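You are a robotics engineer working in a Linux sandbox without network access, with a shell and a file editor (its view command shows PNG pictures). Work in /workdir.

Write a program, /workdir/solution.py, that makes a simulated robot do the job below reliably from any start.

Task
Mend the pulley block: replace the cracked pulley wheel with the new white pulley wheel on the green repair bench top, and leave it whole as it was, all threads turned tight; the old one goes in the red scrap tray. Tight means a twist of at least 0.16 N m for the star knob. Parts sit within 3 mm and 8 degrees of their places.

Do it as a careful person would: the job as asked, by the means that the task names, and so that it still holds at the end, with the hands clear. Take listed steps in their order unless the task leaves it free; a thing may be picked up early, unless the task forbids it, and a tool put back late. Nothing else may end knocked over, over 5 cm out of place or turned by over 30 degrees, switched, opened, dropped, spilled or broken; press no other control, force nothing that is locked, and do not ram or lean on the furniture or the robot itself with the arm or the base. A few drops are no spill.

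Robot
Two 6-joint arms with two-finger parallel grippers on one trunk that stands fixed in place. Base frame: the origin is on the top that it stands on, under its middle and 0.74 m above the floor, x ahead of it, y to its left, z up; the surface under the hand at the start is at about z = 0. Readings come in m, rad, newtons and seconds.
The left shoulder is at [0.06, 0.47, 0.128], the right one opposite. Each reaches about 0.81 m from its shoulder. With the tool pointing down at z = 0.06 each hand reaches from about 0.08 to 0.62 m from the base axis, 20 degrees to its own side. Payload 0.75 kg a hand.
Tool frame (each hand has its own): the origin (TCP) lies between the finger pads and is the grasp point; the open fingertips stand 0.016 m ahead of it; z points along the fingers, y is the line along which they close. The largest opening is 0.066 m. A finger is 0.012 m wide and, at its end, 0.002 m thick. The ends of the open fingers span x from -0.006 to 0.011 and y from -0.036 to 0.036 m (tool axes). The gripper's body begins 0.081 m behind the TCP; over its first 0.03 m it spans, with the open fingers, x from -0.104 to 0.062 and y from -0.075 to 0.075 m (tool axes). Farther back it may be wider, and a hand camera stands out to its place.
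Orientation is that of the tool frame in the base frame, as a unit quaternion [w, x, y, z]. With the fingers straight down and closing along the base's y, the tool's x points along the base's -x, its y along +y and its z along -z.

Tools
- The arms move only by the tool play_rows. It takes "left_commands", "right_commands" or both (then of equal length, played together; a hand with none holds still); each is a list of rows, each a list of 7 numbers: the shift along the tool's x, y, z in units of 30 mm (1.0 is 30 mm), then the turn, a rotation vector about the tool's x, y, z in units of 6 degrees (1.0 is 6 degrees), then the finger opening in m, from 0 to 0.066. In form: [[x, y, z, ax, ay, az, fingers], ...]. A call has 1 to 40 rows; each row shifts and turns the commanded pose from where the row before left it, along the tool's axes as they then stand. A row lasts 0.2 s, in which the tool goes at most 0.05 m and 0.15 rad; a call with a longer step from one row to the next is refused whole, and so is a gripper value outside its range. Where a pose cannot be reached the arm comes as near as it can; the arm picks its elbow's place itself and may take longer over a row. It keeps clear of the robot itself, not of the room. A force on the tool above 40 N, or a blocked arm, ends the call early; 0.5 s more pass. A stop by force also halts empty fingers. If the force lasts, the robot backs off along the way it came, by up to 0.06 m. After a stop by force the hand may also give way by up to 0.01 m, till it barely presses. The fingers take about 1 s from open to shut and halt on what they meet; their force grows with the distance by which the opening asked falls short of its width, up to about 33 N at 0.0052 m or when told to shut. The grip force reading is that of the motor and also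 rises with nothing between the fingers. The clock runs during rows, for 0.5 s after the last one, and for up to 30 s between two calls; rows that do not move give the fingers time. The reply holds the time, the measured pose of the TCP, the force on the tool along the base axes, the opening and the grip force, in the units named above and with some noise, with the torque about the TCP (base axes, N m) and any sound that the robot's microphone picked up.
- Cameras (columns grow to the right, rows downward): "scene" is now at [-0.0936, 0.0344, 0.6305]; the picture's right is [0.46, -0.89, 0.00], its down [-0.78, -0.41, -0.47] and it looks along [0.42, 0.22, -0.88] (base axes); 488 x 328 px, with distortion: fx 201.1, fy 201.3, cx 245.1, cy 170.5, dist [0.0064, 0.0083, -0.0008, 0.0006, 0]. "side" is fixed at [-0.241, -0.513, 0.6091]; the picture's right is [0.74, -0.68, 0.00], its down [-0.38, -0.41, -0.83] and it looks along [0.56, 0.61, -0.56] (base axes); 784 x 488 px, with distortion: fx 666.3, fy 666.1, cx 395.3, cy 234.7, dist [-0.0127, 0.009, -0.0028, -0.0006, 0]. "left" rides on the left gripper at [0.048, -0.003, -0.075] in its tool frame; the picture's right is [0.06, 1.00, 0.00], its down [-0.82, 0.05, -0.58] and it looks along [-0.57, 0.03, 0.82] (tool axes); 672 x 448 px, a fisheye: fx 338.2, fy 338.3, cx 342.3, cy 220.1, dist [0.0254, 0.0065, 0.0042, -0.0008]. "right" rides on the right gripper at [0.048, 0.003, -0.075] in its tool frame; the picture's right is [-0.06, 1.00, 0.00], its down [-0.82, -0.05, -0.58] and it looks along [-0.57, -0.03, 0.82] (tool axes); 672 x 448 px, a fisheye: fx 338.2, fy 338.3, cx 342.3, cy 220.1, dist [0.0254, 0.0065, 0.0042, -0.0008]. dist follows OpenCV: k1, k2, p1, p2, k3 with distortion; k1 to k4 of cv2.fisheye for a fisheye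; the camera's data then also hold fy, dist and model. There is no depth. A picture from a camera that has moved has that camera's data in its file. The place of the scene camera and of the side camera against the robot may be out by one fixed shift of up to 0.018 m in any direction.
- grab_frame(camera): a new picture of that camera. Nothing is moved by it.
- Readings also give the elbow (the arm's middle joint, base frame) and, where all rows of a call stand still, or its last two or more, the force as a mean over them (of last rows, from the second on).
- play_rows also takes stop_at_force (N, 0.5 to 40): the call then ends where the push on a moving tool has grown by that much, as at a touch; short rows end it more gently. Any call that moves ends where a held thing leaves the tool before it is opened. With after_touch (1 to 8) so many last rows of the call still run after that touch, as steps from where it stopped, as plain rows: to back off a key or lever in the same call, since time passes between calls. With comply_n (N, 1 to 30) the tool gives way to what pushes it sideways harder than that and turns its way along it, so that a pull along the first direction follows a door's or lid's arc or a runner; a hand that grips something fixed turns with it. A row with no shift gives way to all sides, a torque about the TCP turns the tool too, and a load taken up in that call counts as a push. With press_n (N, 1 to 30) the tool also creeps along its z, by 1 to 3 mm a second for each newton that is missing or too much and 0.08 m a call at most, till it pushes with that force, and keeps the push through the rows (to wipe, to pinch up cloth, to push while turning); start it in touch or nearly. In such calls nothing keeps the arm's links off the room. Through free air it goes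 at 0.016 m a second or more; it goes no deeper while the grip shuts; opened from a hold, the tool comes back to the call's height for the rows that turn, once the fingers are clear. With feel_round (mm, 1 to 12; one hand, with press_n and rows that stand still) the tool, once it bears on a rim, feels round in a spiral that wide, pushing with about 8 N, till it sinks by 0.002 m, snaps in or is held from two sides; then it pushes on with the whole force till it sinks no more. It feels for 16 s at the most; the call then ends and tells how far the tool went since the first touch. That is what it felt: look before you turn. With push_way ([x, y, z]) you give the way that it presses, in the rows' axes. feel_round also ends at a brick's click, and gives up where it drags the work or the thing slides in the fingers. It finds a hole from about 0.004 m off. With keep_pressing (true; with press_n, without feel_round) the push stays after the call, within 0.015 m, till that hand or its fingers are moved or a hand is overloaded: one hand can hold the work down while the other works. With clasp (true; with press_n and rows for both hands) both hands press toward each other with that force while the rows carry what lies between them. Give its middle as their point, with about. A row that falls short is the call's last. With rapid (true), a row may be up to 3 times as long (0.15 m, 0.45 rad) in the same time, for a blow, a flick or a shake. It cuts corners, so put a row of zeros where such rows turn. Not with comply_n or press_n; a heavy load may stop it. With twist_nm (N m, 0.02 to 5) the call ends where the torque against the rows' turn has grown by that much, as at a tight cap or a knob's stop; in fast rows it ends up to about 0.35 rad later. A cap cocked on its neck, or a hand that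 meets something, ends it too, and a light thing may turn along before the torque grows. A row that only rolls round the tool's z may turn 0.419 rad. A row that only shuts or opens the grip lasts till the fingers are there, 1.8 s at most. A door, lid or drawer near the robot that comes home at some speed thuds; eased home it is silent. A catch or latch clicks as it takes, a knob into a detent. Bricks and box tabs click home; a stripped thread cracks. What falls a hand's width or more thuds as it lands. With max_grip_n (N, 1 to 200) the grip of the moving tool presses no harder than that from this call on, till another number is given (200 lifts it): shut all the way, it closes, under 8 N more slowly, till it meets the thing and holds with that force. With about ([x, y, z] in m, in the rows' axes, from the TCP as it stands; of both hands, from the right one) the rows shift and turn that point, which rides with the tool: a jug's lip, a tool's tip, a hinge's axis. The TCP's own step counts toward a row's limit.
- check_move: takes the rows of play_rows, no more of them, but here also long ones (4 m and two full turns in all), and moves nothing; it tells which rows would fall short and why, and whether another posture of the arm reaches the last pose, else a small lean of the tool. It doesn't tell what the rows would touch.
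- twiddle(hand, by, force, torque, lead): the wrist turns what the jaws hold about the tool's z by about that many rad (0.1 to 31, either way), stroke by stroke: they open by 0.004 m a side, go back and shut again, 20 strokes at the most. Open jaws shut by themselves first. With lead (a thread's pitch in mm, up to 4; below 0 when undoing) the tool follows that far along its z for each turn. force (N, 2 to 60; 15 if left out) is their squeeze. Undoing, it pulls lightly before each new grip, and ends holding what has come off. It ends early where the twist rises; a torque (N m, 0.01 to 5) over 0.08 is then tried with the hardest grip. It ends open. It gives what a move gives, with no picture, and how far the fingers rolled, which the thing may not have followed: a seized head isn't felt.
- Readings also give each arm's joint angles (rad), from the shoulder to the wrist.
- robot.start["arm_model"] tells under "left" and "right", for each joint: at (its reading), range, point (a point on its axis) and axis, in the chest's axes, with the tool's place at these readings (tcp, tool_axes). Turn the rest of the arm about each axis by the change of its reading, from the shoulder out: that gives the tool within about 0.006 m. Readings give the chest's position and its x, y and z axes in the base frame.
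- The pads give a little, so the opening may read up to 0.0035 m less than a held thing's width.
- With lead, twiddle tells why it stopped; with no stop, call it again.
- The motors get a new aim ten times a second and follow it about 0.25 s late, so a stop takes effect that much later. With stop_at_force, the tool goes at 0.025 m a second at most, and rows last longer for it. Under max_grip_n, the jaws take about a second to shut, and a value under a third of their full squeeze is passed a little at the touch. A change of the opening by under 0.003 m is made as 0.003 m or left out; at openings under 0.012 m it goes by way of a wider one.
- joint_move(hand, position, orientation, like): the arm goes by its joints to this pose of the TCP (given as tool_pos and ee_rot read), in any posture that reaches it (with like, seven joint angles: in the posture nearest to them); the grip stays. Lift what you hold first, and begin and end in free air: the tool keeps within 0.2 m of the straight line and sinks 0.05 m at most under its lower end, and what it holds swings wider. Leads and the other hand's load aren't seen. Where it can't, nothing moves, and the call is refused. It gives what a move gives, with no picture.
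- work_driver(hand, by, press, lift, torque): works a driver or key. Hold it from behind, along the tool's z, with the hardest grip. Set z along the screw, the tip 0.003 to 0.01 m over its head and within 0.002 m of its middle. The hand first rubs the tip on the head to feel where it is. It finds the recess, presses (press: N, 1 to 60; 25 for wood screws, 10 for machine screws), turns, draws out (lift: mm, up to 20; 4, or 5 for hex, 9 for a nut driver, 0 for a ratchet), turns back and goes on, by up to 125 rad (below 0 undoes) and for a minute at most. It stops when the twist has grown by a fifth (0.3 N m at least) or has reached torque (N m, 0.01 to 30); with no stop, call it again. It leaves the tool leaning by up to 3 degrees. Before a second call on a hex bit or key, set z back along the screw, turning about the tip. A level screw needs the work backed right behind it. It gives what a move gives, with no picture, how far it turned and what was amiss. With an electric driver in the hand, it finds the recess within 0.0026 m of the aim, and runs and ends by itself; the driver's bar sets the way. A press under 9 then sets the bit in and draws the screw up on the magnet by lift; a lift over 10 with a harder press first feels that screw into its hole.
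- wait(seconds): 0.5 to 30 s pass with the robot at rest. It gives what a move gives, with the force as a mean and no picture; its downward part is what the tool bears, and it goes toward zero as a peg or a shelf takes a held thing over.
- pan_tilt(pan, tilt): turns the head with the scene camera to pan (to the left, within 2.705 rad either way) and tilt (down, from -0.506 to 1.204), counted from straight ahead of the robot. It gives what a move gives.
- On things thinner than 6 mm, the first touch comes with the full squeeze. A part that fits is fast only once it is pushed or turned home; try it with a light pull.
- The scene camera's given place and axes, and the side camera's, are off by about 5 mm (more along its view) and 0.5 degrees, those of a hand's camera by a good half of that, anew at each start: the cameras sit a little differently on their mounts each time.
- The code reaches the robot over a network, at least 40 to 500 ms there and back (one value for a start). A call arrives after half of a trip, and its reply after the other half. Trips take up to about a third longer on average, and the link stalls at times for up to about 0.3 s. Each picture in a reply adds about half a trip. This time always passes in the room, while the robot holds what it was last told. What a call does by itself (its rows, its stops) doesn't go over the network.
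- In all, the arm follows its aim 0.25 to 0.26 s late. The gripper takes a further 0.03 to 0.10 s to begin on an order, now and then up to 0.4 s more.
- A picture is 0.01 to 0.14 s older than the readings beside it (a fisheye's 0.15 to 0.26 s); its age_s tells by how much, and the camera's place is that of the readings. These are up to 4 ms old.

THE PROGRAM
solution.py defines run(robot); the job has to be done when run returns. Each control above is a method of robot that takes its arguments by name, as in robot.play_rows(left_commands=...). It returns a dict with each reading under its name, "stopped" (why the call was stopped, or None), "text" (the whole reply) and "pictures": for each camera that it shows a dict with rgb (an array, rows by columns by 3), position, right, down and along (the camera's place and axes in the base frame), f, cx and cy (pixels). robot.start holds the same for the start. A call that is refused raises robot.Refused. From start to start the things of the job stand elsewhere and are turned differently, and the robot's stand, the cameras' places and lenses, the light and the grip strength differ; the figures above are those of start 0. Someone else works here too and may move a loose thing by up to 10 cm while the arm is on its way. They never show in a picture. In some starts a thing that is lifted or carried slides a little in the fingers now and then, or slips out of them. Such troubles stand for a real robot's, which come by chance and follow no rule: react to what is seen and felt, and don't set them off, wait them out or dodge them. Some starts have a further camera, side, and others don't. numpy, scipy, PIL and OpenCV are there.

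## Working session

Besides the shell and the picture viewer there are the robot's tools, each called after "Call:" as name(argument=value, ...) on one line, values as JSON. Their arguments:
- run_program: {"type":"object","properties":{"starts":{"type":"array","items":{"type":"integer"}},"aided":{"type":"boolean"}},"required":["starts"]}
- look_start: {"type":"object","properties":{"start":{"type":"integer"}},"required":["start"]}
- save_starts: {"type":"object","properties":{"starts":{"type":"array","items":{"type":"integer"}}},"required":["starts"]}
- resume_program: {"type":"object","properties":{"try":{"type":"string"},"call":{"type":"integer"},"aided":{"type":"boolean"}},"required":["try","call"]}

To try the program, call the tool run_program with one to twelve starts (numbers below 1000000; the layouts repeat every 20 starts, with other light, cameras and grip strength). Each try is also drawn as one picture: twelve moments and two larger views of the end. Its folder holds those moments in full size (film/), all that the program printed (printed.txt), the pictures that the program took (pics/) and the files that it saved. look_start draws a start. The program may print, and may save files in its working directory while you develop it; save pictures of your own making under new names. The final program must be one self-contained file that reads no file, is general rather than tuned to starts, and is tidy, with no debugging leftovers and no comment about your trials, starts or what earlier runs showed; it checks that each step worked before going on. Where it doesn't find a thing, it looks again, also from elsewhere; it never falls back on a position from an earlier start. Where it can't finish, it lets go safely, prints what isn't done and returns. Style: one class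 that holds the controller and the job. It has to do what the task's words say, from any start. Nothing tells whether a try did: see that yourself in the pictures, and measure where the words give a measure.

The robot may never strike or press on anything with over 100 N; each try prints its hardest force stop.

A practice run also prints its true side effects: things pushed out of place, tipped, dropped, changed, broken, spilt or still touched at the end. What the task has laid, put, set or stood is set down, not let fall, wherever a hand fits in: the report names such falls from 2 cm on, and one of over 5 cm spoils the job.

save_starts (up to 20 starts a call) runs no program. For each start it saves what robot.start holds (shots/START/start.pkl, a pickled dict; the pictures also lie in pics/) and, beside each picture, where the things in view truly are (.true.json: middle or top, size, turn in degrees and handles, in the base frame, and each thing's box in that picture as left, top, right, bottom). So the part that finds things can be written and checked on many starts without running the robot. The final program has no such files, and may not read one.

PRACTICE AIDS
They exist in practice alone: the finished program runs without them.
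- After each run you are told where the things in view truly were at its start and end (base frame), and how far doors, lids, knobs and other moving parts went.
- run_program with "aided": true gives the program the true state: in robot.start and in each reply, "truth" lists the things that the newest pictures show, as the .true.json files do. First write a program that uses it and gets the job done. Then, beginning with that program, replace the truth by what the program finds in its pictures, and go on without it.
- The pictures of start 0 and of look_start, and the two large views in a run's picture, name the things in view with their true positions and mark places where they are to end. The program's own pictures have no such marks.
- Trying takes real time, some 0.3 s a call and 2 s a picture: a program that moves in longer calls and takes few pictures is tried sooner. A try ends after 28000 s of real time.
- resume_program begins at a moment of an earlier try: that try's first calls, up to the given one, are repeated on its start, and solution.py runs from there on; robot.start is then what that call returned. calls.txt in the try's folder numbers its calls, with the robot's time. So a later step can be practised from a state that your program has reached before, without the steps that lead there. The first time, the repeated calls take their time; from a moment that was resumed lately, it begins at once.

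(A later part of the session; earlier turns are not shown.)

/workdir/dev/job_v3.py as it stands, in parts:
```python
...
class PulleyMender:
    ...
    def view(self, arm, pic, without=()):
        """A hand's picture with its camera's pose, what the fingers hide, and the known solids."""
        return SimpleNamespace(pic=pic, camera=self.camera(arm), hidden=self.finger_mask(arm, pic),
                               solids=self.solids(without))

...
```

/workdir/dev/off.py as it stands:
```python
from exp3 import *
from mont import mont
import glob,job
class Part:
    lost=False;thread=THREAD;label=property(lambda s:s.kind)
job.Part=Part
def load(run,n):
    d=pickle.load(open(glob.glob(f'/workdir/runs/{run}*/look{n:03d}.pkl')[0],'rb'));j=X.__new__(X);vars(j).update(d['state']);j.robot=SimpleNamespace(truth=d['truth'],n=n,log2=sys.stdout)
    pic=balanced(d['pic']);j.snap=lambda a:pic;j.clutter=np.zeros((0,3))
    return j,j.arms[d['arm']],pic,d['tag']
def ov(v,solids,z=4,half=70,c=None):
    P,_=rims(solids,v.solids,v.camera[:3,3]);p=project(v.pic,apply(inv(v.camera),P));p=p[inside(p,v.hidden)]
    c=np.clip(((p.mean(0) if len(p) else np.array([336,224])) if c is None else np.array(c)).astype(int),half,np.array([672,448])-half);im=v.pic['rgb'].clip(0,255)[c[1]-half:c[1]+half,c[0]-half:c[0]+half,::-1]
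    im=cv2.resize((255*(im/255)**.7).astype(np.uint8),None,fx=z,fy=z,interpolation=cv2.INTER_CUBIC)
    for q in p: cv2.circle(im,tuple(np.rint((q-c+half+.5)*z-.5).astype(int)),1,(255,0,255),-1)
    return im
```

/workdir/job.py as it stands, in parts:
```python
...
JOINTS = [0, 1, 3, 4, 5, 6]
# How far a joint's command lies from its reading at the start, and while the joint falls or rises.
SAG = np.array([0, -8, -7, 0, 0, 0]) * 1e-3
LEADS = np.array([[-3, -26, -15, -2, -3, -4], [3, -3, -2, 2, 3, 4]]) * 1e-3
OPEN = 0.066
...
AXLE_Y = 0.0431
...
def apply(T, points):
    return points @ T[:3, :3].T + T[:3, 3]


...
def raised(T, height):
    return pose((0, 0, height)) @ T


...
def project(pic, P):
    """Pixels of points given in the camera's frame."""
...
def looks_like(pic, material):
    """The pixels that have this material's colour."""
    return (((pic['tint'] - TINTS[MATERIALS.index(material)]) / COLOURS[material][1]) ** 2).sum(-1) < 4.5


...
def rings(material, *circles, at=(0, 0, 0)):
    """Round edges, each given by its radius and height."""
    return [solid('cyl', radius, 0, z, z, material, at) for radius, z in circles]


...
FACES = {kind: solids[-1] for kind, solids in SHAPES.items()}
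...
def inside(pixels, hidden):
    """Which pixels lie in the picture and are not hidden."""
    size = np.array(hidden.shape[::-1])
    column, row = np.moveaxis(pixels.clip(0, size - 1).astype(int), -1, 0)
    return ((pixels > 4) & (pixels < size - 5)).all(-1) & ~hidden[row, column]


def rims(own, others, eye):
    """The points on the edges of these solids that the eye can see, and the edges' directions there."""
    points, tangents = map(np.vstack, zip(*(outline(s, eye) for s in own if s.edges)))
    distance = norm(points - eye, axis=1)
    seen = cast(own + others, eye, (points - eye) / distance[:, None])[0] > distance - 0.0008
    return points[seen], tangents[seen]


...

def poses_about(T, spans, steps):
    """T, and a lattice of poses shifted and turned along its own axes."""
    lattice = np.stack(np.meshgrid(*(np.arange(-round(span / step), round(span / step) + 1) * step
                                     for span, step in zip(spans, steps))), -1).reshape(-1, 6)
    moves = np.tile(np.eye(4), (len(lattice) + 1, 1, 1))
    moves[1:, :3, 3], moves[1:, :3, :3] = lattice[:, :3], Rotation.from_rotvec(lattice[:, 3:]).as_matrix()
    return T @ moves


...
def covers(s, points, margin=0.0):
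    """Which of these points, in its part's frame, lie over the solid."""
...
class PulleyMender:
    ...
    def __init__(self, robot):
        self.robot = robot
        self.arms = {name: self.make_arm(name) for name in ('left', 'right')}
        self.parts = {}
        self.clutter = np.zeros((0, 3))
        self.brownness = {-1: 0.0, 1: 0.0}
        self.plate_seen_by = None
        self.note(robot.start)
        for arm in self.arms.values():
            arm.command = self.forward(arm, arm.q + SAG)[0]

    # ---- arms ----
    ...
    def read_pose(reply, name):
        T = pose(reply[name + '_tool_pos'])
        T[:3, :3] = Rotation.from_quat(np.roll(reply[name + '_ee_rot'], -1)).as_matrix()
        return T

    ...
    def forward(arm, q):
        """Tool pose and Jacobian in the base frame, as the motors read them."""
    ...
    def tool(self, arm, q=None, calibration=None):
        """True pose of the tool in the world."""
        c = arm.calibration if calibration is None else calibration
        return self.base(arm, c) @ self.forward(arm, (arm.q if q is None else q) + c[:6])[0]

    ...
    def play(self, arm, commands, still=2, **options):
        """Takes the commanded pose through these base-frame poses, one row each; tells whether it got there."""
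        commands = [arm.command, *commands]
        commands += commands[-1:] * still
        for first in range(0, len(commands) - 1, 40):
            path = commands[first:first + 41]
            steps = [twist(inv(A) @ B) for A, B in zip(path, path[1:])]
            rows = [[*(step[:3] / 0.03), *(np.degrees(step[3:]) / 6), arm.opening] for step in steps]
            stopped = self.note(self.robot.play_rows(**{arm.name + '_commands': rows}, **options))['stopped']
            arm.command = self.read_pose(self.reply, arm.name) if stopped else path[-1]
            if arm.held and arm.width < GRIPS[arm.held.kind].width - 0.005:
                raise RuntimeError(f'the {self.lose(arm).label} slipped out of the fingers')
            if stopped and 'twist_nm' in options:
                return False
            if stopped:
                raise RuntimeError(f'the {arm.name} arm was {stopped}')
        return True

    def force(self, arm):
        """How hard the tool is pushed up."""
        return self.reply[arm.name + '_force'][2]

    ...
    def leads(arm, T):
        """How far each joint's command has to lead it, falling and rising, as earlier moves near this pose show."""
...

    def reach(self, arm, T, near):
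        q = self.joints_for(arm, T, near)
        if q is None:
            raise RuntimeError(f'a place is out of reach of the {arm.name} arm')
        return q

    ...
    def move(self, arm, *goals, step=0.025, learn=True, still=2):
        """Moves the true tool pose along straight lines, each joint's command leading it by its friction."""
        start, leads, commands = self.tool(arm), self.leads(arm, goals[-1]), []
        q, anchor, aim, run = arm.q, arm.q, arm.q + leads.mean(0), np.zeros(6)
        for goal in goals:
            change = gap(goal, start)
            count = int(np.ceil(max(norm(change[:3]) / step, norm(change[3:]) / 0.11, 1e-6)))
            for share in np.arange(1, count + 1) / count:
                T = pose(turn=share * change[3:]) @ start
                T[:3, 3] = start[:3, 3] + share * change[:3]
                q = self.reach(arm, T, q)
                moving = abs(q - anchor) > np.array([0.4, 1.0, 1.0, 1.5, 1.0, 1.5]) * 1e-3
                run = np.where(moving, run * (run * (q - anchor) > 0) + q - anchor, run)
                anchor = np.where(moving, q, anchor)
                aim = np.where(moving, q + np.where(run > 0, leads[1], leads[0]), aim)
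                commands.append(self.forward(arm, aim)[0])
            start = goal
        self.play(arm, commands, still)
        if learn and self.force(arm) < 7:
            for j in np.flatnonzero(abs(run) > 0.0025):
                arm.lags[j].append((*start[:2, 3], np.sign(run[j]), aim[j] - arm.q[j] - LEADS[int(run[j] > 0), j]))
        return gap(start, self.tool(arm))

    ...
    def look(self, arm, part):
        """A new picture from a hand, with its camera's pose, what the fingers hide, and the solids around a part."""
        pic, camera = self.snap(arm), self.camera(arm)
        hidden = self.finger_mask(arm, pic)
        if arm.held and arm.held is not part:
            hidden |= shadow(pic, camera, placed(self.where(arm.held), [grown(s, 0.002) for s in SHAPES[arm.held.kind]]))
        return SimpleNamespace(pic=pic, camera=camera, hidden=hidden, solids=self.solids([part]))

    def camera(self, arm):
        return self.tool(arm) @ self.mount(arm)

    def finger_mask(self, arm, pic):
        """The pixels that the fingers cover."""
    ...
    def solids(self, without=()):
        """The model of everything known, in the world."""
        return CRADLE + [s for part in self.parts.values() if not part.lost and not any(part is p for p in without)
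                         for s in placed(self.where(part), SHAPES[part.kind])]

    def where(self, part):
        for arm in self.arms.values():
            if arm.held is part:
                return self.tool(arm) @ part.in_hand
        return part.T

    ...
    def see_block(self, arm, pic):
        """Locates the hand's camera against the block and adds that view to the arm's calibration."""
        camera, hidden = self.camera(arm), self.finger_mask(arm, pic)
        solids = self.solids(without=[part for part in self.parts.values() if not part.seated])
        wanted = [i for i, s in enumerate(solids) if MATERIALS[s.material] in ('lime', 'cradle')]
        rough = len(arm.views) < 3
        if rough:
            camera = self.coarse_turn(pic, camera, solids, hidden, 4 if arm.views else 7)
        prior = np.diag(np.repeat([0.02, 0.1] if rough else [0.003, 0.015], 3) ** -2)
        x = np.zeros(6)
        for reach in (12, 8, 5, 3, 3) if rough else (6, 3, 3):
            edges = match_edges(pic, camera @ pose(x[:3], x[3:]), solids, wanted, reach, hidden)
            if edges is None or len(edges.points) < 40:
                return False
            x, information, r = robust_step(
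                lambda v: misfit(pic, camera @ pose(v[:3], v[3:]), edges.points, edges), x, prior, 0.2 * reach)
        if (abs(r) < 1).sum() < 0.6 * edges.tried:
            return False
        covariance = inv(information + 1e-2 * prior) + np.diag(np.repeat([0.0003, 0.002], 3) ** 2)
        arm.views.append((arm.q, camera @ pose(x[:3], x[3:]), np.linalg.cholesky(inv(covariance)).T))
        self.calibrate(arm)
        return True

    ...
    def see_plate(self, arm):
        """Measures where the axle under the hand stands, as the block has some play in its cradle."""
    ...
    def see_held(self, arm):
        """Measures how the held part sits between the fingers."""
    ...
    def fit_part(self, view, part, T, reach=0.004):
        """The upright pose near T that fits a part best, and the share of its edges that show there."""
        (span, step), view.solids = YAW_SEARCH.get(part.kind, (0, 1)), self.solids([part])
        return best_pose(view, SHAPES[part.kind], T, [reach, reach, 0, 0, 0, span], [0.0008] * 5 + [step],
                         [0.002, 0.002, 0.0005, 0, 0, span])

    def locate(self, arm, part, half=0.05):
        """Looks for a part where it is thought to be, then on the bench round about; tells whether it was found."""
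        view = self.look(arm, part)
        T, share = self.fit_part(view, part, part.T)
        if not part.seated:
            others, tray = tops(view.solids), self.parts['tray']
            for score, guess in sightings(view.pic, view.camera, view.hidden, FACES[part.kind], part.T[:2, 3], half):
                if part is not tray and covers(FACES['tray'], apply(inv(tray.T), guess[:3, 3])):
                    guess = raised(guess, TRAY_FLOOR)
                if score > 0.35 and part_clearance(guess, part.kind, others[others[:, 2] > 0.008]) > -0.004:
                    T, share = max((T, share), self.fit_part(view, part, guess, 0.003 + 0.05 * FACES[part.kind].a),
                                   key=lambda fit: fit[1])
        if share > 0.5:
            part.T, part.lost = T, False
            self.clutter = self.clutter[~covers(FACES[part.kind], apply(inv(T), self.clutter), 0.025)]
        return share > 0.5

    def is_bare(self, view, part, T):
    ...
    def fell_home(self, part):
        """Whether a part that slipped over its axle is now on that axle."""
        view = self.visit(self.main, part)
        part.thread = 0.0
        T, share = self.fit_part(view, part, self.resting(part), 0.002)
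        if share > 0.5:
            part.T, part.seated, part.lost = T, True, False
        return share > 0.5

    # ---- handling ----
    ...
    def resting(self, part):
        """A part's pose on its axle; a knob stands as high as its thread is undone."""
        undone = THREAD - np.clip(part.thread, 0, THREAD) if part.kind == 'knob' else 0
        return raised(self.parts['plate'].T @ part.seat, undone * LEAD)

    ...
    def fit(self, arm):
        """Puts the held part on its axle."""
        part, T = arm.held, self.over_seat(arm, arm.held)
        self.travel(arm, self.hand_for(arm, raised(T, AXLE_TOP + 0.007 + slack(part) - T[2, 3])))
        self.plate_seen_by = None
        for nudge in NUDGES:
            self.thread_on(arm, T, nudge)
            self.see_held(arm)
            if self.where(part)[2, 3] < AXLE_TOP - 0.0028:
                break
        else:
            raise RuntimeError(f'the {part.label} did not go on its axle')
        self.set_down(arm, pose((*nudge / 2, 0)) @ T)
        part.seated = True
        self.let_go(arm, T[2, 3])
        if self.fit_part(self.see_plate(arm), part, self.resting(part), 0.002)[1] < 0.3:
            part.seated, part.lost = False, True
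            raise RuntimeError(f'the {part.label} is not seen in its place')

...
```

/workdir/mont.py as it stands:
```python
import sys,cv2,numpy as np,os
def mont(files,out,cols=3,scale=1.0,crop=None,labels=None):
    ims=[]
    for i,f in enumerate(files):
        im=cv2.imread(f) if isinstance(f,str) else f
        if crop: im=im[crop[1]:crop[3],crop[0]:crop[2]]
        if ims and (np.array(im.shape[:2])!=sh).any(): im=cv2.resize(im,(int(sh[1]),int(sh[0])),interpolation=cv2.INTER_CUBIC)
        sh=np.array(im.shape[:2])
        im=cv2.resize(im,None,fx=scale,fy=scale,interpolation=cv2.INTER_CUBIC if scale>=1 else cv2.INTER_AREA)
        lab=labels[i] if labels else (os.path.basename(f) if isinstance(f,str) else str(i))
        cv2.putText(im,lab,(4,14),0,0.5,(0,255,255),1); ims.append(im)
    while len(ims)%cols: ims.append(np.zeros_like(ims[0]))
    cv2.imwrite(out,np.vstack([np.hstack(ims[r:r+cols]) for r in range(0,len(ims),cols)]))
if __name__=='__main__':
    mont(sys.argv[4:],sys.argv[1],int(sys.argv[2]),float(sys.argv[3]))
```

```bash
cd /workdir && python3 - <<'E'
s=open('job.py').read()
def rep(a,b,n=1):
    global s
    assert s.count(a)==n,(a,s.count(a))
    s=s.replace(a,b)
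rep('''# How far a joint's command lies from its reading at the start, and while the joint falls or rises.
SAG = np.array([0, -8, -7, 0, 0, 0]) * 1e-3
''','''# How far a joint's command lies from its reading while the joint falls, and while it rises.
''')
rep('''            arm.command = self.forward(arm, arm.q + SAG)[0]
''','''            self.guess_command(arm)
''')
rep('''            arm.command = self.read_pose(self.reply, arm.name) if stopped else path[-1]
''','''            arm.command = path[-1]
            if stopped:
                self.guess_command(arm)
''')
rep('''    def reach(self, arm, T, near):''','''    def guess_command(self, arm):
        """The commanded pose is not told at the start or after a stop; the next few moves correct this guess."""
        arm.command, arm.doubt = self.forward(arm, arm.q + self.leads(arm, self.tool(arm)).mean(0))[0], 3

    def reach(self, arm, T, near):''')
rep('''        if learn and self.force(arm) < 7:
            for j in np.flatnonzero(abs(run) > 0.0025):
                arm.lags[j].append((*start[:2, 3], np.sign(run[j]), aim[j] - arm.q[j] - LEADS[int(run[j] > 0), j]))
''','''        lag = aim - arm.q
        if learn and self.force(arm) < 7 and arm.doubt:
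            due = np.where(abs(run) > 0.015, np.where(run > 0, leads[1], leads[0]), lag.clip(*leads))
            arm.command, arm.doubt = self.forward(arm, aim + (due - lag) * arm.doubt / 3)[0], arm.doubt - 1
        elif learn and self.force(arm) < 7:
            for j in np.flatnonzero(abs(run) > 0.0025):
                arm.lags[j].append((*start[:2, 3], np.sign(run[j]), lag[j] - LEADS[int(run[j] > 0), j]))
''')
rep('''def poses_about(T, spans, steps):''','''def coloured(view, material, radius, centre):
    """Which of the visible points on a level circle have this material's colour."""
    points = rims(rings(material, (radius, 0), at=centre), view.solids, view.camera[:3, 3])[0]
    pixels = project(view.pic, apply(inv(view.camera), points))
    column, row = pixels[inside(pixels, view.hidden)].astype(int).T
    return looks_like(view.pic, material)[row, column]


def poses_about(T, spans, steps):''')
rep('''        camera, hidden = self.camera(arm), self.finger_mask(arm, pic)
        for end in (-1, 1):
            points = rims(rings('white', (0.025, 0.045), at=(0, end * AXLE_Y, 0)), self.solids(), camera[:3, 3])[0]
            pixels = project(pic, apply(inv(camera), points))
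            column, row = pixels[inside(pixels, hidden)].astype(int).T
            self.brownness[end] += looks_like(pic, 'brown')[row, column].sum()
''','''        view = SimpleNamespace(pic=pic, camera=self.camera(arm), hidden=self.finger_mask(arm, pic), solids=self.solids())
        for end in (-1, 1):
            self.brownness[end] += coloured(view, 'brown', 0.025, (0, end * AXLE_Y, 0.045)).sum()
''')
rep('''        if share > 0.5:
            part.T, part.lost = T, False
            self.clutter = self.clutter[~covers(FACES[part.kind], apply(inv(T), self.clutter), 0.025)]
        return share > 0.5
''','''        if share > 0.4:
            part.T, part.lost = T, False
            self.clutter = self.clutter[~covers(FACES[part.kind], apply(inv(T), self.clutter), 0.025)]
        return share > 0.4

    def is_seated(self, view, part):
        """Whether a part shows in its seat. A spacer's edges are too like those of the wheel under it to tell."""
        T, share = self.fit_part(view, part, self.resting(part), 0.002)
        if part.kind == 'spacer':
            share = coloured(view, 'brass', 0.008, raised(T, 0.008)[:3, 3]).sum() / 15
        part.T, part.seated, part.lost = (T, True, False) if share > 0.4 else (part.T, False, True)
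        return part.seated
''')
rep('''        T, share = self.fit_part(view, part, self.resting(part), 0.002)
        if share > 0.5:
            part.T, part.seated, part.lost = T, True, False
        return share > 0.5
''','''        return self.is_seated(view, part)
''')
rep('''        if self.fit_part(self.see_plate(arm), part, self.resting(part), 0.002)[1] < 0.3:
            part.seated, part.lost = False, True
''','''        if not self.is_seated(self.see_plate(arm), part):
''')
open('job.py','w').write(s)
E
cd dev && cat > t9.py <<'E'
from off import *
for run in ['015_start24','015_start31','015_start33','014']:
  o=[]
  for f in sorted(glob.glob(f'/workdir/runs/{run}*/look*.pkl')):
    n=int(f[-7:-4]);j,a,pic,tag=load(run,n)
    if 'see_plate' in tag and int(np.sign(j.tool(a)[1,3]))==j.end and not j.parts['cover'].seated and (j.parts['new wheel'].seated or j.parts['wheel',j.end].seated):
        p=j.parts['spacer',j.end];v=j.look(a,p);T,s=j.fit_part(v,p,j.resting(p),0.002);c=coloured(v,'brass',0.008,raised(T,0.008)[:3,3]);o.append((p.seated,j.parts['new wheel'].seated,int(c.sum()),len(c)))
  print(run,o)
E
python3 t9.py
```

```text
015_start24 [(True, False, 25, 25), (False, False, 0, 25), (False, True, 0, 24), (True, True, 25, 25)]
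015_start31 [(True, False, 18, 25), (False, False, 0, 25), (False, True, 0, 25), (True, True, 17, 25), (True, True, 26, 26)]
015_start33 [(True, False, 25, 25), (False, False, 0, 25), (False, True, 0, 25), (True, True, 25, 25)]
014 [(True, False, 15, 25), (False, False, 0, 25), (False, True, 0, 25), (True, True, 15, 25)]
```

```bash
cd /workdir && cp job.py dev/exp3.py frozen/ && df -h /workdir | tail -1; du -sh runs/015_start31; free -m; cd dev; python3 - <<'E'
import resource
from off import *
print(resource.getrusage(0).ru_maxrss/1024)
j,a,pic,tag=load('014',51);j.see_held(a);print(resource.getrusage(0).ru_maxrss/1024)
j,a,pic,tag=load('014',5);j.see_block(a,pic);print(resource.getrusage(0).ru_maxrss/1024)
E
```

```text
/dev/vda        252G  2.6G   79G   4% /
108M	runs/015_start31
               total        used        free      shared  buff/cache   available
Mem:            3984         350        3328          13         530        3634
Swap:              0           0           0
80.13671875
  51 held knob [-0.33 -0.   39.12] change [ -0.98  -0.   -14.77  -0.     1.44  13.95] foot [-113.02   -7.4    25.19] [0.74, 0.78]
121.85546875
  5 block right True [ 10.28 -14.12   1.53   6.19  29.73   3.52]
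258.64453125
```

Call:
run_program(starts=[22,23,25,26,27,29,34,36,39], aided=true)

```text
start 22: the program ran to its end; ended at 771 s after 387 calls; force stops 0; side effects: none; picture: runs/016_start22/film.png
truly, at the start (base frame, m): white pulley wheel middle [0.25, 0.101, 0.037], turned -90.0 degrees; white pulley wheel middle [0.154, 0.154, 0.009], turned 176.0 degrees; cover plate middle [0.25, 0.058, 0.058], turned -90.0 degrees; thick washer middle [0.25, 0.101, 0.066], turned -90.0 degrees; thick washer middle [0.25, 0.015, 0.066], turned -90.0 degrees; star knob middle [0.25, 0.101, 0.084], turned -90.0 degrees; star knob middle [0.25, 0.015, 0.084], turned -90.0 degrees; cracked pulley wheel middle [0.25, 0.015, 0.037], turned -90.0 degrees; red scrap tray top [0.134, -0.154, 0.004], turned -87.0 degrees; axle plate middle [0.25, 0.058, 0.047], turned -90.0 degrees; tap body middle [0.318, -0.312, 0.032], turned -90.0 degrees; valve stem middle [0.23, -0.287, 0.041], turned -90.0 degrees; pulley leaflet middle [0.543, 0.145, 0.133], turned -86.0 degrees; red scrap tray middle [0.134, -0.154, 0.016], turned -87.0 degrees; valve stem middle [0.23, -0.332, 0.041], turned -90.0 degrees; black gasket middle [0.23, -0.374, 0.039], turned -90.0 degrees
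truly, at the end (base frame, m): white pulley wheel middle [0.25, 0.101, 0.037], turned -90.0 degrees; white pulley wheel middle [0.25, 0.016, 0.037], turned 145.0 degrees; cover plate middle [0.25, 0.058, 0.058], turned -90.0 degrees; thick washer middle [0.25, 0.101, 0.066], turned -90.0 degrees; thick washer middle [0.25, 0.015, 0.066], turned -76.0 degrees; star knob middle [0.25, 0.101, 0.084], turned 93.0 degrees; star knob middle [0.25, 0.015, 0.084], turned 146.0 degrees; cracked pulley wheel middle [0.134, -0.155, 0.013], turned -105.0 degrees; red scrap tray top [0.134, -0.154, 0.004], turned -87.0 degrees; black gasket middle [0.23, -0.374, 0.039], turned -90.0 degrees; black gasket middle [0.23, -0.416, 0.039], turned -90.0 degrees; tap body middle [0.318, -0.392, 0.032], turned -90.0 degrees; valve stem middle [0.23, -0.332, 0.041], turned -90.0 degrees; tap body middle [0.318, -0.312, 0.032], turned -90.0 degrees; valve stem middle [0.23, -0.287, 0.041], turned -90.0 degrees; red scrap tray middle [0.134, -0.154, 0.016], turned -87.0 degrees
truly, parts that move: yellow welcome box lid flap turns from 90 (shut) to 0 (open) degrees: 0 at the start, 0 to 0 on the way, 0 at the end
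end 387 1306

start 23: the program ran to its end; ended at 716 s after 381 calls; force stops 0; side effects: none; picture: runs/016_start23/film.png
truly, at the start (base frame, m): white pulley wheel middle [0.25, 0.1, 0.037], turned -90.0 degrees; white pulley wheel middle [0.368, 0.028, 0.009], turned 66.0 degrees; cover plate middle [0.25, 0.057, 0.058], turned -90.0 degrees; thick washer middle [0.25, 0.1, 0.066], turned -90.0 degrees; thick washer middle [0.25, 0.014, 0.066], turned -90.0 degrees; star knob middle [0.25, 0.1, 0.084], turned -90.0 degrees; star knob middle [0.25, 0.014, 0.084], turned -90.0 degrees; cracked pulley wheel middle [0.25, 0.015, 0.037], turned -90.0 degrees; red scrap tray top [0.343, -0.144, 0.004], turned -75.0 degrees; red scrap tray middle [0.343, -0.144, 0.016], turned -75.0 degrees; axle plate middle [0.25, 0.057, 0.047], turned -90.0 degrees; tap body middle [0.318, -0.312, 0.032], turned -90.0 degrees; valve stem middle [0.23, -0.288, 0.041], turned -90.0 degrees; pulley leaflet middle [0.556, -0.073, 0.133], turned -97.0 degrees; valve stem middle [0.23, -0.333, 0.041], turned -90.0 degrees; black gasket middle [0.23, -0.374, 0.039], turned -90.0 degrees
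truly, at the end (base frame, m): white pulley wheel middle [0.25, 0.101, 0.037], turned -90.0 degrees; white pulley wheel middle [0.249, 0.015, 0.037], turned 50.0 degrees; cover plate middle [0.25, 0.058, 0.058], turned -90.0 degrees; thick washer middle [0.25, 0.015, 0.066], turned 14.0 degrees; thick washer middle [0.25, 0.101, 0.066], turned -61.0 degrees; star knob middle [0.25, 0.101, 0.084], turned 145.0 degrees; star knob middle [0.25, 0.015, 0.084], turned 80.0 degrees; cracked pulley wheel middle [0.341, -0.143, 0.013], turned -135.0 degrees; red scrap tray top [0.343, -0.144, 0.004], turned -75.0 degrees; black gasket middle [0.23, -0.416, 0.039], turned -90.0 degrees; black gasket middle [0.23, -0.374, 0.039], turned -90.0 degrees; tap body middle [0.318, -0.392, 0.032], turned -90.0 degrees; valve stem middle [0.23, -0.333, 0.041], turned -90.0 degrees; tap body middle [0.318, -0.312, 0.032], turned -90.0 degrees; valve stem middle [0.23, -0.288, 0.041], turned -90.0 degrees; red scrap tray middle [0.343, -0.144, 0.016], turned -75.0 degrees
truly, parts that move: yellow welcome box lid flap turns from 90 (shut) to 0 (open) degrees: 0 at the start, 0 to 0 on the way, 0 at the end
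end 381 1265

start 25: the program ran to its end; ended at 730 s after 383 calls; force stops 0; side effects: none; picture: runs/016_start25/film.png
truly, at the start (base frame, m): white pulley wheel middle [0.25, 0.1, 0.037], turned -90.0 degrees; white pulley wheel middle [0.085, 0.223, 0.009], turned 138.0 degrees; cover plate middle [0.25, 0.057, 0.058], turned -90.0 degrees; thick washer middle [0.25, 0.1, 0.066], turned -90.0 degrees; thick washer middle [0.25, 0.014, 0.066], turned -90.0 degrees; star knob middle [0.25, 0.1, 0.084], turned -90.0 degrees; star knob middle [0.25, 0.014, 0.084], turned -90.0 degrees; cracked pulley wheel middle [0.25, 0.015, 0.037], turned -90.0 degrees; red scrap tray top [0.22, -0.137, 0.004], turned -97.0 degrees; pulley leaflet middle [0.478, 0.069, 0.133], turned -80.0 degrees; axle plate middle [0.25, 0.057, 0.047], turned -90.0 degrees; red scrap tray middle [0.22, -0.137, 0.016], turned -97.0 degrees; tap body middle [0.318, -0.312, 0.032], turned -90.0 degrees; valve stem middle [0.23, -0.288, 0.041], turned -90.0 degrees; valve stem middle [0.23, -0.333, 0.041], turned -90.0 degrees; black gasket middle [0.23, -0.374, 0.039], turned -90.0 degrees
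truly, at the end (base frame, m): white pulley wheel middle [0.25, 0.101, 0.037], turned -90.0 degrees; white pulley wheel middle [0.25, 0.015, 0.037], turned 138.0 degrees; cover plate middle [0.25, 0.058, 0.058], turned -90.0 degrees; thick washer middle [0.25, 0.101, 0.066], turned -119.0 degrees; thick washer middle [0.25, 0.015, 0.066], turned -75.0 degrees; star knob middle [0.25, 0.101, 0.084], turned 153.0 degrees; star knob middle [0.25, 0.015, 0.084], turned 149.0 degrees; cracked pulley wheel middle [0.219, -0.139, 0.013], turned -120.0 degrees; red scrap tray top [0.22, -0.137, 0.004], turned -97.0 degrees; black gasket middle [0.23, -0.374, 0.039], turned -90.0 degrees; black gasket middle [0.23, -0.416, 0.039], turned -90.0 degrees; tap body middle [0.318, -0.392, 0.032], turned -90.0 degrees; valve stem middle [0.23, -0.333, 0.041], turned -90.0 degrees; tap body middle [0.318, -0.312, 0.032], turned -90.0 degrees; valve stem middle [0.23, -0.288, 0.041], turned -90.0 degrees; red scrap tray middle [0.22, -0.137, 0.016], turned -97.0 degrees
truly, parts that move: yellow welcome box lid flap turns from 90 (shut) to 0 (open) degrees: 0 at the start, 0 to 0 on the way, 0 at the end
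Trying again, because the fingers did not close on the washer.
end 383 1328

start 26: the program ran to its end; ended at 725 s after 371 calls; force stops 0; side effects: none; picture: runs/016_start26/film.png
truly, at the start (base frame, m): white pulley wheel middle [0.25, 0.1, 0.037], turned -90.0 degrees; white pulley wheel middle [0.338, 0.063, 0.009], turned 82.0 degrees; cover plate middle [0.25, 0.057, 0.058], turned -90.0 degrees; thick washer middle [0.25, 0.1, 0.066], turned -90.0 degrees; thick washer middle [0.25, 0.014, 0.066], turned -90.0 degrees; star knob middle [0.25, 0.1, 0.084], turned -90.0 degrees; star knob middle [0.25, 0.014, 0.084], turned -90.0 degrees; cracked pulley wheel middle [0.25, 0.015, 0.037], turned -90.0 degrees; red scrap tray top [0.381, -0.168, 0.004], turned -90.0 degrees; axle plate middle [0.25, 0.057, 0.047], turned -90.0 degrees; red scrap tray middle [0.381, -0.168, 0.016], turned -90.0 degrees; pulley leaflet middle [0.541, 0.13, 0.133], turned -88.0 degrees; tap body middle [0.318, -0.312, 0.032], turned -90.0 degrees; valve stem middle [0.23, -0.288, 0.041], turned -90.0 degrees; valve stem middle [0.23, -0.333, 0.041], turned -90.0 degrees; tap body middle [0.318, -0.392, 0.032], turned -90.0 degrees
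truly, at the end (base frame, m): white pulley wheel middle [0.25, 0.1, 0.037], turned -90.0 degrees; white pulley wheel middle [0.25, 0.015, 0.037], turned 51.0 degrees; cover plate middle [0.25, 0.057, 0.058], turned -90.0 degrees; thick washer middle [0.251, 0.101, 0.066], turned 14.0 degrees; thick washer middle [0.25, 0.015, 0.066], turned -15.0 degrees; star knob middle [0.25, 0.101, 0.084], turned 89.0 degrees; star knob middle [0.25, 0.015, 0.084], turned 152.0 degrees; cracked pulley wheel middle [0.382, -0.167, 0.013], turned -135.0 degrees; red scrap tray top [0.381, -0.168, 0.004], turned -90.0 degrees; black gasket middle [0.23, -0.416, 0.039], turned -90.0 degrees; black gasket middle [0.23, -0.374, 0.039], turned -90.0 degrees; tap body middle [0.318, -0.392, 0.032], turned -90.0 degrees; valve stem middle [0.23, -0.333, 0.041], turned -90.0 degrees; tap body middle [0.318, -0.312, 0.032], turned -90.0 degrees; valve stem middle [0.23, -0.288, 0.041], turned -90.0 degrees; red scrap tray middle [0.381, -0.168, 0.016], turned -90.0 degrees
end 371 1227

start 27: the program ran to its end; ended at 691 s after 367 calls; force stops 0; side effects: none; picture: runs/016_start27/film.png
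truly, at the start (base frame, m): white pulley wheel middle [0.25, 0.1, 0.037], turned -90.0 degrees; white pulley wheel middle [0.239, 0.262, 0.009], turned -50.0 degrees; cover plate middle [0.25, 0.057, 0.058], turned -90.0 degrees; thick washer middle [0.25, 0.1, 0.066], turned -90.0 degrees; thick washer middle [0.25, 0.014, 0.066], turned -90.0 degrees; star knob middle [0.25, 0.1, 0.084], turned -90.0 degrees; star knob middle [0.25, 0.014, 0.084], turned -90.0 degrees; cracked pulley wheel middle [0.25, 0.015, 0.037], turned -90.0 degrees; red scrap tray top [0.347, -0.186, 0.004], turned -114.0 degrees; pulley leaflet middle [0.518, 0.188, 0.133], turned -94.0 degrees; red scrap tray middle [0.347, -0.186, 0.016], turned -114.0 degrees; axle plate middle [0.25, 0.057, 0.047], turned -90.0 degrees; tap body middle [0.318, -0.312, 0.032], turned -90.0 degrees; valve stem middle [0.23, -0.288, 0.041], turned -90.0 degrees; valve stem middle [0.23, -0.333, 0.041], turned -90.0 degrees; black gasket middle [0.23, -0.374, 0.039], turned -90.0 degrees
truly, at the end (base frame, m): white pulley wheel middle [0.25, 0.101, 0.037], turned -90.0 degrees; white pulley wheel middle [0.25, 0.015, 0.037], turned -81.0 degrees; cover plate middle [0.25, 0.058, 0.058], turned -90.0 degrees; thick washer middle [0.25, 0.101, 0.066], turned -90.0 degrees; thick washer middle [0.25, 0.015, 0.066], turned -61.0 degrees; star knob middle [0.25, 0.101, 0.084], turned 155.0 degrees; star knob middle [0.25, 0.015, 0.084], turned 148.0 degrees; cracked pulley wheel middle [0.346, -0.188, 0.013], turned -135.0 degrees; red scrap tray top [0.347, -0.186, 0.004], turned -114.0 degrees; black gasket middle [0.23, -0.416, 0.039], turned -90.0 degrees; black gasket middle [0.23, -0.374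, 0.039], turned -90.0 degrees; tap body middle [0.318, -0.392, 0.032], turned -90.0 degrees; valve stem middle [0.23, -0.333, 0.041], turned -90.0 degrees; tap body middle [0.318, -0.312, 0.032], turned -90.0 degrees; valve stem middle [0.23, -0.288, 0.041], turned -90.0 degrees; red scrap tray middle [0.347, -0.186, 0.016], turned -114.0 degrees
end 367 1223

start 29: the program ran to its end; ended at 840 s after 371 calls; force stops 0; side effects: none; picture: runs/016_start29/film.png
truly, at the start (base frame, m): white pulley wheel middle [0.25, 0.1, 0.037], turned -90.0 degrees; white pulley wheel middle [0.114, 0.335, 0.009], turned -32.0 degrees; cover plate middle [0.25, 0.057, 0.058], turned -90.0 degrees; thick washer middle [0.25, 0.1, 0.066], turned -90.0 degrees; thick washer middle [0.25, 0.014, 0.066], turned -90.0 degrees; star knob middle [0.25, 0.1, 0.084], turned -90.0 degrees; star knob middle [0.25, 0.014, 0.084], turned -90.0 degrees; cracked pulley wheel middle [0.25, 0.015, 0.037], turned -90.0 degrees; red scrap tray top [0.169, -0.146, 0.004], turned -105.0 degrees; axle plate middle [0.25, 0.057, 0.047], turned -90.0 degrees; pulley leaflet middle [0.499, 0.063, 0.133], turned -100.0 degrees; tap body middle [0.318, -0.312, 0.032], turned -90.0 degrees; red scrap tray middle [0.169, -0.146, 0.016], turned -105.0 degrees; valve stem middle [0.23, -0.288, 0.041], turned -90.0 degrees; valve stem middle [0.23, -0.333, 0.041], turned -90.0 degrees; black gasket middle [0.23, -0.374, 0.039], turned -90.0 degrees
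truly, at the end (base frame, m): white pulley wheel middle [0.251, 0.1, 0.037], turned -90.0 degrees; white pulley wheel middle [0.25, 0.014, 0.037], turned -32.0 degrees; cover plate middle [0.25, 0.057, 0.058], turned -90.0 degrees; thick washer middle [0.25, 0.1, 0.066], turned -90.0 degrees; thick washer middle [0.25, 0.015, 0.066], turned -75.0 degrees; star knob middle [0.25, 0.101, 0.084], turned 87.0 degrees; star knob middle [0.25, 0.015, 0.084], turned 143.0 degrees; cracked pulley wheel middle [0.17, -0.145, 0.013], turned -104.0 degrees; red scrap tray top [0.169, -0.146, 0.004], turned -105.0 degrees; black gasket middle [0.23, -0.374, 0.039], turned -90.0 degrees; black gasket middle [0.23, -0.416, 0.039], turned -90.0 degrees; tap body middle [0.318, -0.392, 0.032], turned -90.0 degrees; valve stem middle [0.23, -0.333, 0.041], turned -90.0 degrees; tap body middle [0.318, -0.312, 0.032], turned -90.0 degrees; valve stem middle [0.23, -0.288, 0.041], turned -90.0 degrees; red scrap tray middle [0.169, -0.146, 0.016], turned -105.0 degrees
end 371 1345

start 34: the program ran to its end; ended at 699 s after 374 calls; force stops 0; side effects: none; picture: runs/016_start34/film.png
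truly, at the start (base frame, m): white pulley wheel middle [0.25, 0.101, 0.037], turned -90.0 degrees; white pulley wheel middle [0.184, 0.261, 0.009], turned -53.0 degrees; cover plate middle [0.25, 0.058, 0.058], turned -90.0 degrees; thick washer middle [0.25, 0.101, 0.066], turned -90.0 degrees; thick washer middle [0.25, 0.015, 0.066], turned -90.0 degrees; star knob middle [0.25, 0.101, 0.084], turned -90.0 degrees; star knob middle [0.25, 0.015, 0.084], turned -90.0 degrees; cracked pulley wheel middle [0.25, 0.015, 0.037], turned -90.0 degrees; red scrap tray top [0.254, -0.143, 0.004], turned -99.0 degrees; pulley leaflet middle [0.493, -0.023, 0.133], turned -99.0 degrees; red scrap tray middle [0.254, -0.143, 0.016], turned -99.0 degrees; axle plate middle [0.25, 0.058, 0.047], turned -90.0 degrees; tap body middle [0.318, -0.312, 0.032], turned -90.0 degrees; valve stem middle [0.23, -0.287, 0.041], turned -90.0 degrees; valve stem middle [0.23, -0.332, 0.041], turned -90.0 degrees; black gasket middle [0.23, -0.374, 0.039], turned -90.0 degrees
truly, at the end (base frame, m): white pulley wheel middle [0.25, 0.101, 0.037], turned -91.0 degrees; white pulley wheel middle [0.249, 0.014, 0.037], turned -84.0 degrees; cover plate middle [0.25, 0.057, 0.058], turned -90.0 degrees; thick washer middle [0.25, 0.1, 0.066], turned -91.0 degrees; thick washer middle [0.25, 0.015, 0.066], turned -61.0 degrees; star knob middle [0.25, 0.101, 0.084], turned 149.0 degrees; star knob middle [0.25, 0.015, 0.084], turned 62.0 degrees; cracked pulley wheel middle [0.253, -0.139, 0.013], turned -120.0 degrees; red scrap tray top [0.254, -0.143, 0.004], turned -99.0 degrees; black gasket middle [0.23, -0.374, 0.039], turned -90.0 degrees; black gasket middle [0.23, -0.416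, 0.039], turned -90.0 degrees; tap body middle [0.318, -0.392, 0.032], turned -90.0 degrees; valve stem middle [0.23, -0.332, 0.041], turned -90.0 degrees; tap body middle [0.318, -0.312, 0.032], turned -90.0 degrees; valve stem middle [0.23, -0.287, 0.041], turned -90.0 degrees; red scrap tray middle [0.254, -0.143, 0.016], turned -99.0 degrees
truly, parts that move: yellow welcome box lid flap turns from 90 (shut) to 0 (open) degrees: 0 at the start, 0 to 0 on the way, 0 at the end
end 374 1283

start 36: the program ran to its end; ended at 794 s after 402 calls; force stops 0; side effects: none; picture: runs/016_start36/film.png
truly, at the start (base frame, m): white pulley wheel middle [0.25, 0.101, 0.037], turned -90.0 degrees; white pulley wheel middle [0.168, 0.225, 0.009], turned -134.0 degrees; cover plate middle [0.25, 0.058, 0.058], turned -90.0 degrees; thick washer middle [0.25, 0.101, 0.066], turned -90.0 degrees; thick washer middle [0.25, 0.015, 0.066], turned -90.0 degrees; star knob middle [0.25, 0.101, 0.084], turned -90.0 degrees; star knob middle [0.25, 0.015, 0.084], turned -90.0 degrees; cracked pulley wheel middle [0.25, 0.015, 0.037], turned -90.0 degrees; red scrap tray top [0.212, -0.183, 0.004], turned -81.0 degrees; red scrap tray middle [0.212, -0.183, 0.016], turned -81.0 degrees; tap body middle [0.318, -0.312, 0.032], turned -90.0 degrees; pulley leaflet middle [0.482, 0.024, 0.133], turned -83.0 degrees; valve stem middle [0.23, -0.287, 0.041], turned -90.0 degrees; valve stem middle [0.23, -0.332, 0.041], turned -90.0 degrees; axle plate middle [0.25, 0.058, 0.047], turned -90.0 degrees; black gasket middle [0.23, -0.374, 0.039], turned -90.0 degrees
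truly, at the end (base frame, m): white pulley wheel middle [0.25, 0.101, 0.037], turned -90.0 degrees; white pulley wheel middle [0.25, 0.015, 0.037], turned -164.0 degrees; cover plate middle [0.251, 0.057, 0.058], turned -90.0 degrees; thick washer middle [0.25, 0.101, 0.066], turned -57.0 degrees; thick washer middle [0.25, 0.015, 0.066], turned -75.0 degrees; star knob middle [0.25, 0.101, 0.084], turned -23.0 degrees; star knob middle [0.25, 0.015, 0.084], turned 89.0 degrees; cracked pulley wheel middle [0.212, -0.183, 0.013], turned -120.0 degrees; red scrap tray top [0.212, -0.183, 0.004], turned -81.0 degrees; black gasket middle [0.23, -0.374, 0.039], turned -90.0 degrees; black gasket middle [0.23, -0.416, 0.039], turned -90.0 degrees; tap body middle [0.318, -0.392, 0.032], turned -90.0 degrees; valve stem middle [0.23, -0.332, 0.041], turned -90.0 degrees; tap body middle [0.318, -0.312, 0.032], turned -90.0 degrees; valve stem middle [0.23, -0.287, 0.041], turned -90.0 degrees; red scrap tray middle [0.212, -0.183, 0.016], turned -81.0 degrees
truly, parts that move: yellow welcome box lid flap turns from 90 (shut) to 0 (open) degrees: 0 at the start, 0 to 0 on the way, 0 at the end
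Trying again, because the new wheel slipped out of the fingers.
Trying again, because the washer slipped out of the fingers.
end 402 1384

start 39: the program ran to its end; ended at 855 s after 399 calls; force stops 0; side effects: none; picture: runs/016_start39/film.png
truly, at the start (base frame, m): white pulley wheel middle [0.25, 0.15, 0.037], turned -90.0 degrees; white pulley wheel middle [0.336, 0.299, 0.009], turned -7.0 degrees; cover plate middle [0.25, 0.107, 0.058], turned -90.0 degrees; thick washer middle [0.25, 0.15, 0.066], turned -90.0 degrees; thick washer middle [0.25, 0.064, 0.066], turned -90.0 degrees; star knob middle [0.25, 0.15, 0.084], turned -90.0 degrees; star knob middle [0.25, 0.064, 0.084], turned -90.0 degrees; cracked pulley wheel middle [0.25, 0.065, 0.037], turned -90.0 degrees; red scrap tray top [0.132, -0.128, 0.004], turned -80.0 degrees; pulley leaflet middle [0.554, 0.015, 0.133], turned -84.0 degrees; axle plate middle [0.25, 0.107, 0.047], turned -90.0 degrees; tap body middle [0.318, -0.262, 0.032], turned -90.0 degrees; valve stem middle [0.23, -0.238, 0.041], turned -90.0 degrees; red scrap tray middle [0.132, -0.128, 0.016], turned -80.0 degrees; valve stem middle [0.23, -0.283, 0.041], turned -90.0 degrees; tap body middle [0.318, -0.342, 0.032], turned -90.0 degrees
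truly, at the end (base frame, m): white pulley wheel middle [0.25, 0.151, 0.037], turned -90.0 degrees; white pulley wheel middle [0.25, 0.065, 0.037], turned -67.0 degrees; cover plate middle [0.25, 0.108, 0.058], turned -90.0 degrees; thick washer middle [0.25, 0.151, 0.066], turned -89.0 degrees; thick washer middle [0.25, 0.065, 0.066], turned -135.0 degrees; star knob middle [0.25, 0.151, 0.084], turned 151.0 degrees; star knob middle [0.25, 0.065, 0.084], turned 146.0 degrees; cracked pulley wheel middle [0.132, -0.13, 0.013], turned 5.0 degrees; red scrap tray top [0.132, -0.128, 0.004], turned -80.0 degrees; black gasket middle [0.23, -0.366, 0.039], turned -90.0 degrees; tap body middle [0.318, -0.342, 0.032], turned -90.0 degrees; black gasket middle [0.23, -0.324, 0.039], turned -90.0 degrees; valve stem middle [0.23, -0.283, 0.041], turned -90.0 degrees; tap body middle [0.318, -0.262, 0.032], turned -90.0 degrees; valve stem middle [0.23, -0.238, 0.041], turned -90.0 degrees; axle plate middle [0.25, 0.108, 0.047], turned -90.0 degrees
Trying again, because a knob sits askew in the fingers.
end 399 1397
```

```bash
cd /workdir; python3 dev/sm.py 016
```

```text
== 016_start22 ["  386 CHECKPOINT 14 put_back ['knob'] clock 766.3 wall 1303"] tight ['0.31', '0.32']
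    h:cover 0.82 h:cracked wheel 0.96 h:knob 0.57 h:new wheel 0.94 h:spacer 0.71 h:washer 0.85 l:cover 0.85 l:cracked wheel 0.89 l:knob 0.54 l:new wheel 0.90 l:spacer 0.70 l:tray 0.86 l:washer 0.71 plate 0.39 seat share 0.64
 172 locate tray True [-115.57 -214.57 0.4 ] change [-3.41 -9.87 0.4 53.04] [0.51, 0.86, 0.38]
 350 held knob [ 0.16 0.01 25.93] change [-0.08 0.01 -2.6 0. 0.23 3.12] foot [ -2.04 43.32 105.29] [0.64, 0.74]
== 016_start23 ["  380 CHECKPOINT 14 put_back ['knob'] clock 711.7 wall 1261"] tight ['0.36', '0.43']
    h:cover 0.76 h:cracked wheel 0.98 h:knob 0.56 h:new wheel 0.94 h:spacer 0.81 h:washer 0.83 l:cover 0.82 l:cracked wheel 0.92 l:knob 0.52 l:new wheel 0.95 l:spacer 0.91 l:tray 0.76 l:washer 0.64 plate 0.29 seat share 0.72
 125 locate washer True [-91.98 -42.7 -0.51] change [-1.33 72.54 -0.51 3.32] [0.65, 0.63, 0.77]
 243 locate washer True [ -91.27 -114.2 -0.49] change [ 0.34 -71.6 -0.09 -0. ] [0.88, 0.88, 0.88, 0.0]
== 016_start25 ["  382 CHECKPOINT 14 put_back ['knob'] clock 725.4 wall 1326"] tight ['0.34', '0.34']
    h:cover 0.76 h:cracked wheel 0.99 h:knob 0.54 h:new wheel 0.96 h:spacer 0.75 h:washer 0.88 l:cover 0.82 l:cracked wheel 0.88 l:knob 0.54 l:new wheel 0.92 l:spacer 0.77 l:tray 0.84 l:washer 0.66 plate 0.43 seat share 0.73
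 111 FREE HANDS
== 016_start26 ["  370 CHECKPOINT 14 put_back ['knob'] clock 720.9 wall 1224"] tight ['0.31', '0.32']
    h:cover 0.83 h:cracked wheel 0.99 h:knob 0.56 h:new wheel 0.94 h:spacer 0.89 h:washer 0.80 l:cover 0.83 l:cracked wheel 0.91 l:knob 0.51 l:new wheel 0.94 l:spacer 0.89 l:tray 0.92 l:washer 0.58 plate 0.38 seat share 0.71
 128 locate washer True [-90.6 -42.73 -0.36] change [-0.27 71.73 -0.36 2.49] [0.56, 0.55, 0.74]
 258 locate washer True [ -90.58 -114.24 -0.03] change [ 0.02 -71.51 0.33 0. ] [0.0, 0.95]
== 016_start27 ["  366 CHECKPOINT 14 put_back ['knob'] clock 686.2 wall 1220"] tight ['0.33', '0.33']
    h:cover 0.83 h:cracked wheel 0.97 h:knob 0.60 h:new wheel 0.96 h:spacer 0.84 h:washer 0.85 l:cover 0.83 l:cracked wheel 0.93 l:knob 0.51 l:new wheel 0.95 l:spacer 0.91 l:tray 0.69 l:washer 0.87 plate 0.33 seat share 0.64
 176 locate new wheel True [-83.3 204.54 0.12] change [-71.57 -0.21 0.12 1.04] [0.0, 0.95]
== 016_start29 ["  370 CHECKPOINT 14 put_back ['knob'] clock 834.9 wall 1341"] tight ['0.32', '0.35']
    h:cover 0.78 h:cracked wheel 0.95 h:knob 0.52 h:new wheel 0.95 h:spacer 0.80 h:washer 0.82 l:cover 0.82 l:cracked wheel 0.88 l:knob 0.52 l:new wheel 0.84 l:spacer 0.87 l:tray 0.76 l:washer 0.61 plate 0.28 seat share 0.80
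 84 held knob [ 2.5 0.02 25.03] change [ -2.98 0.02 -0.09 -0.1 100.15 -3.37] foot [-40.64 236.11 39.92] [0.54, 0.86]
 128 held cover [ 3.35 0.04 22.45] change [ 0.52 0.04 -3.75 0. 1.85 4.97] foot [-148.26 162.96 34.92] [0.78, 0.78]
== 016_start34 ["  373 CHECKPOINT 14 put_back ['knob'] clock 694.8 wall 1280"] tight ['0.37', '0.32']
    h:cover 0.81 h:cracked wheel 0.98 h:knob 0.56 h:new wheel 0.95 h:spacer 0.72 h:washer 0.87 l:cover 0.88 l:cracked wheel 0.89 l:knob 0.57 l:new wheel 0.91 l:spacer 0.88 l:tray 0.82 l:washer 0.85 plate 0.33 seat share 0.64
== 016_start36 ["  401 CHECKPOINT 14 put_back ['knob'] clock 789.8 wall 1381"] tight ['0.32', '0.35']
    h:cover 0.83 h:cracked wheel 0.96 h:knob 0.60 h:new wheel 0.93 h:spacer 0.85 h:washer 0.86 l:cover 0.85 l:cracked wheel 0.88 l:knob 0.55 l:new wheel 0.93 l:spacer 0.84 l:tray 0.94 l:washer 0.54 plate 0.61 seat share 0.59
 178 LOST new wheel [-60.31 116.48 43.79] stopped in row 5 (left hand): the held thing left the tool; the commanded pose is now the measured one
 178 FREE HANDS
 181 SEARCH new wheel
 183 locate new wheel True [-76.61 157.17 -1.27] change [-16.3 40.68 -1.27 -0. ] [0.09, 1.0, 0.22]
 279 LOST washer [-117.21 152.55 38.14] stopped in row 5 (left hand): the held thing left the tool; the commanded pose is now the measured one
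 279 FREE HANDS
 282 SEARCH washer
 284 locate washer True [-151.89 180.96 -0.29] change [-34.67 28.42 -0.29 -0. ] [0.0, 0.84]
== 016_start39 ["  398 CHECKPOINT 14 put_back ['knob'] clock 850.4 wall 1393"] tight ['0.32', '0.33']
    h:cover 0.83 h:cracked wheel 0.95 h:knob 0.51 h:new wheel 0.95 h:spacer 0.79 h:washer 0.82 l:cover 0.85 l:cracked wheel 0.75 l:knob 0.51 l:new wheel 0.94 l:spacer 0.86 l:tray 0.80 l:washer 0.80 plate 0.39 seat share 0.66
 169 locate cracked wheel True [-129.13 -110.87 0.15] change [-26.36 -55.85 0.47 0.91] [0.04, 0.75]
 294 held knob [ 3.87 0.02 23.03] change [ -3.73 0.02 0.4 -0.21 136.66 -3.46] foot [ -1.74 -45.09 104.43] [0.51, 0.76]
 297 FREE HANDS
```

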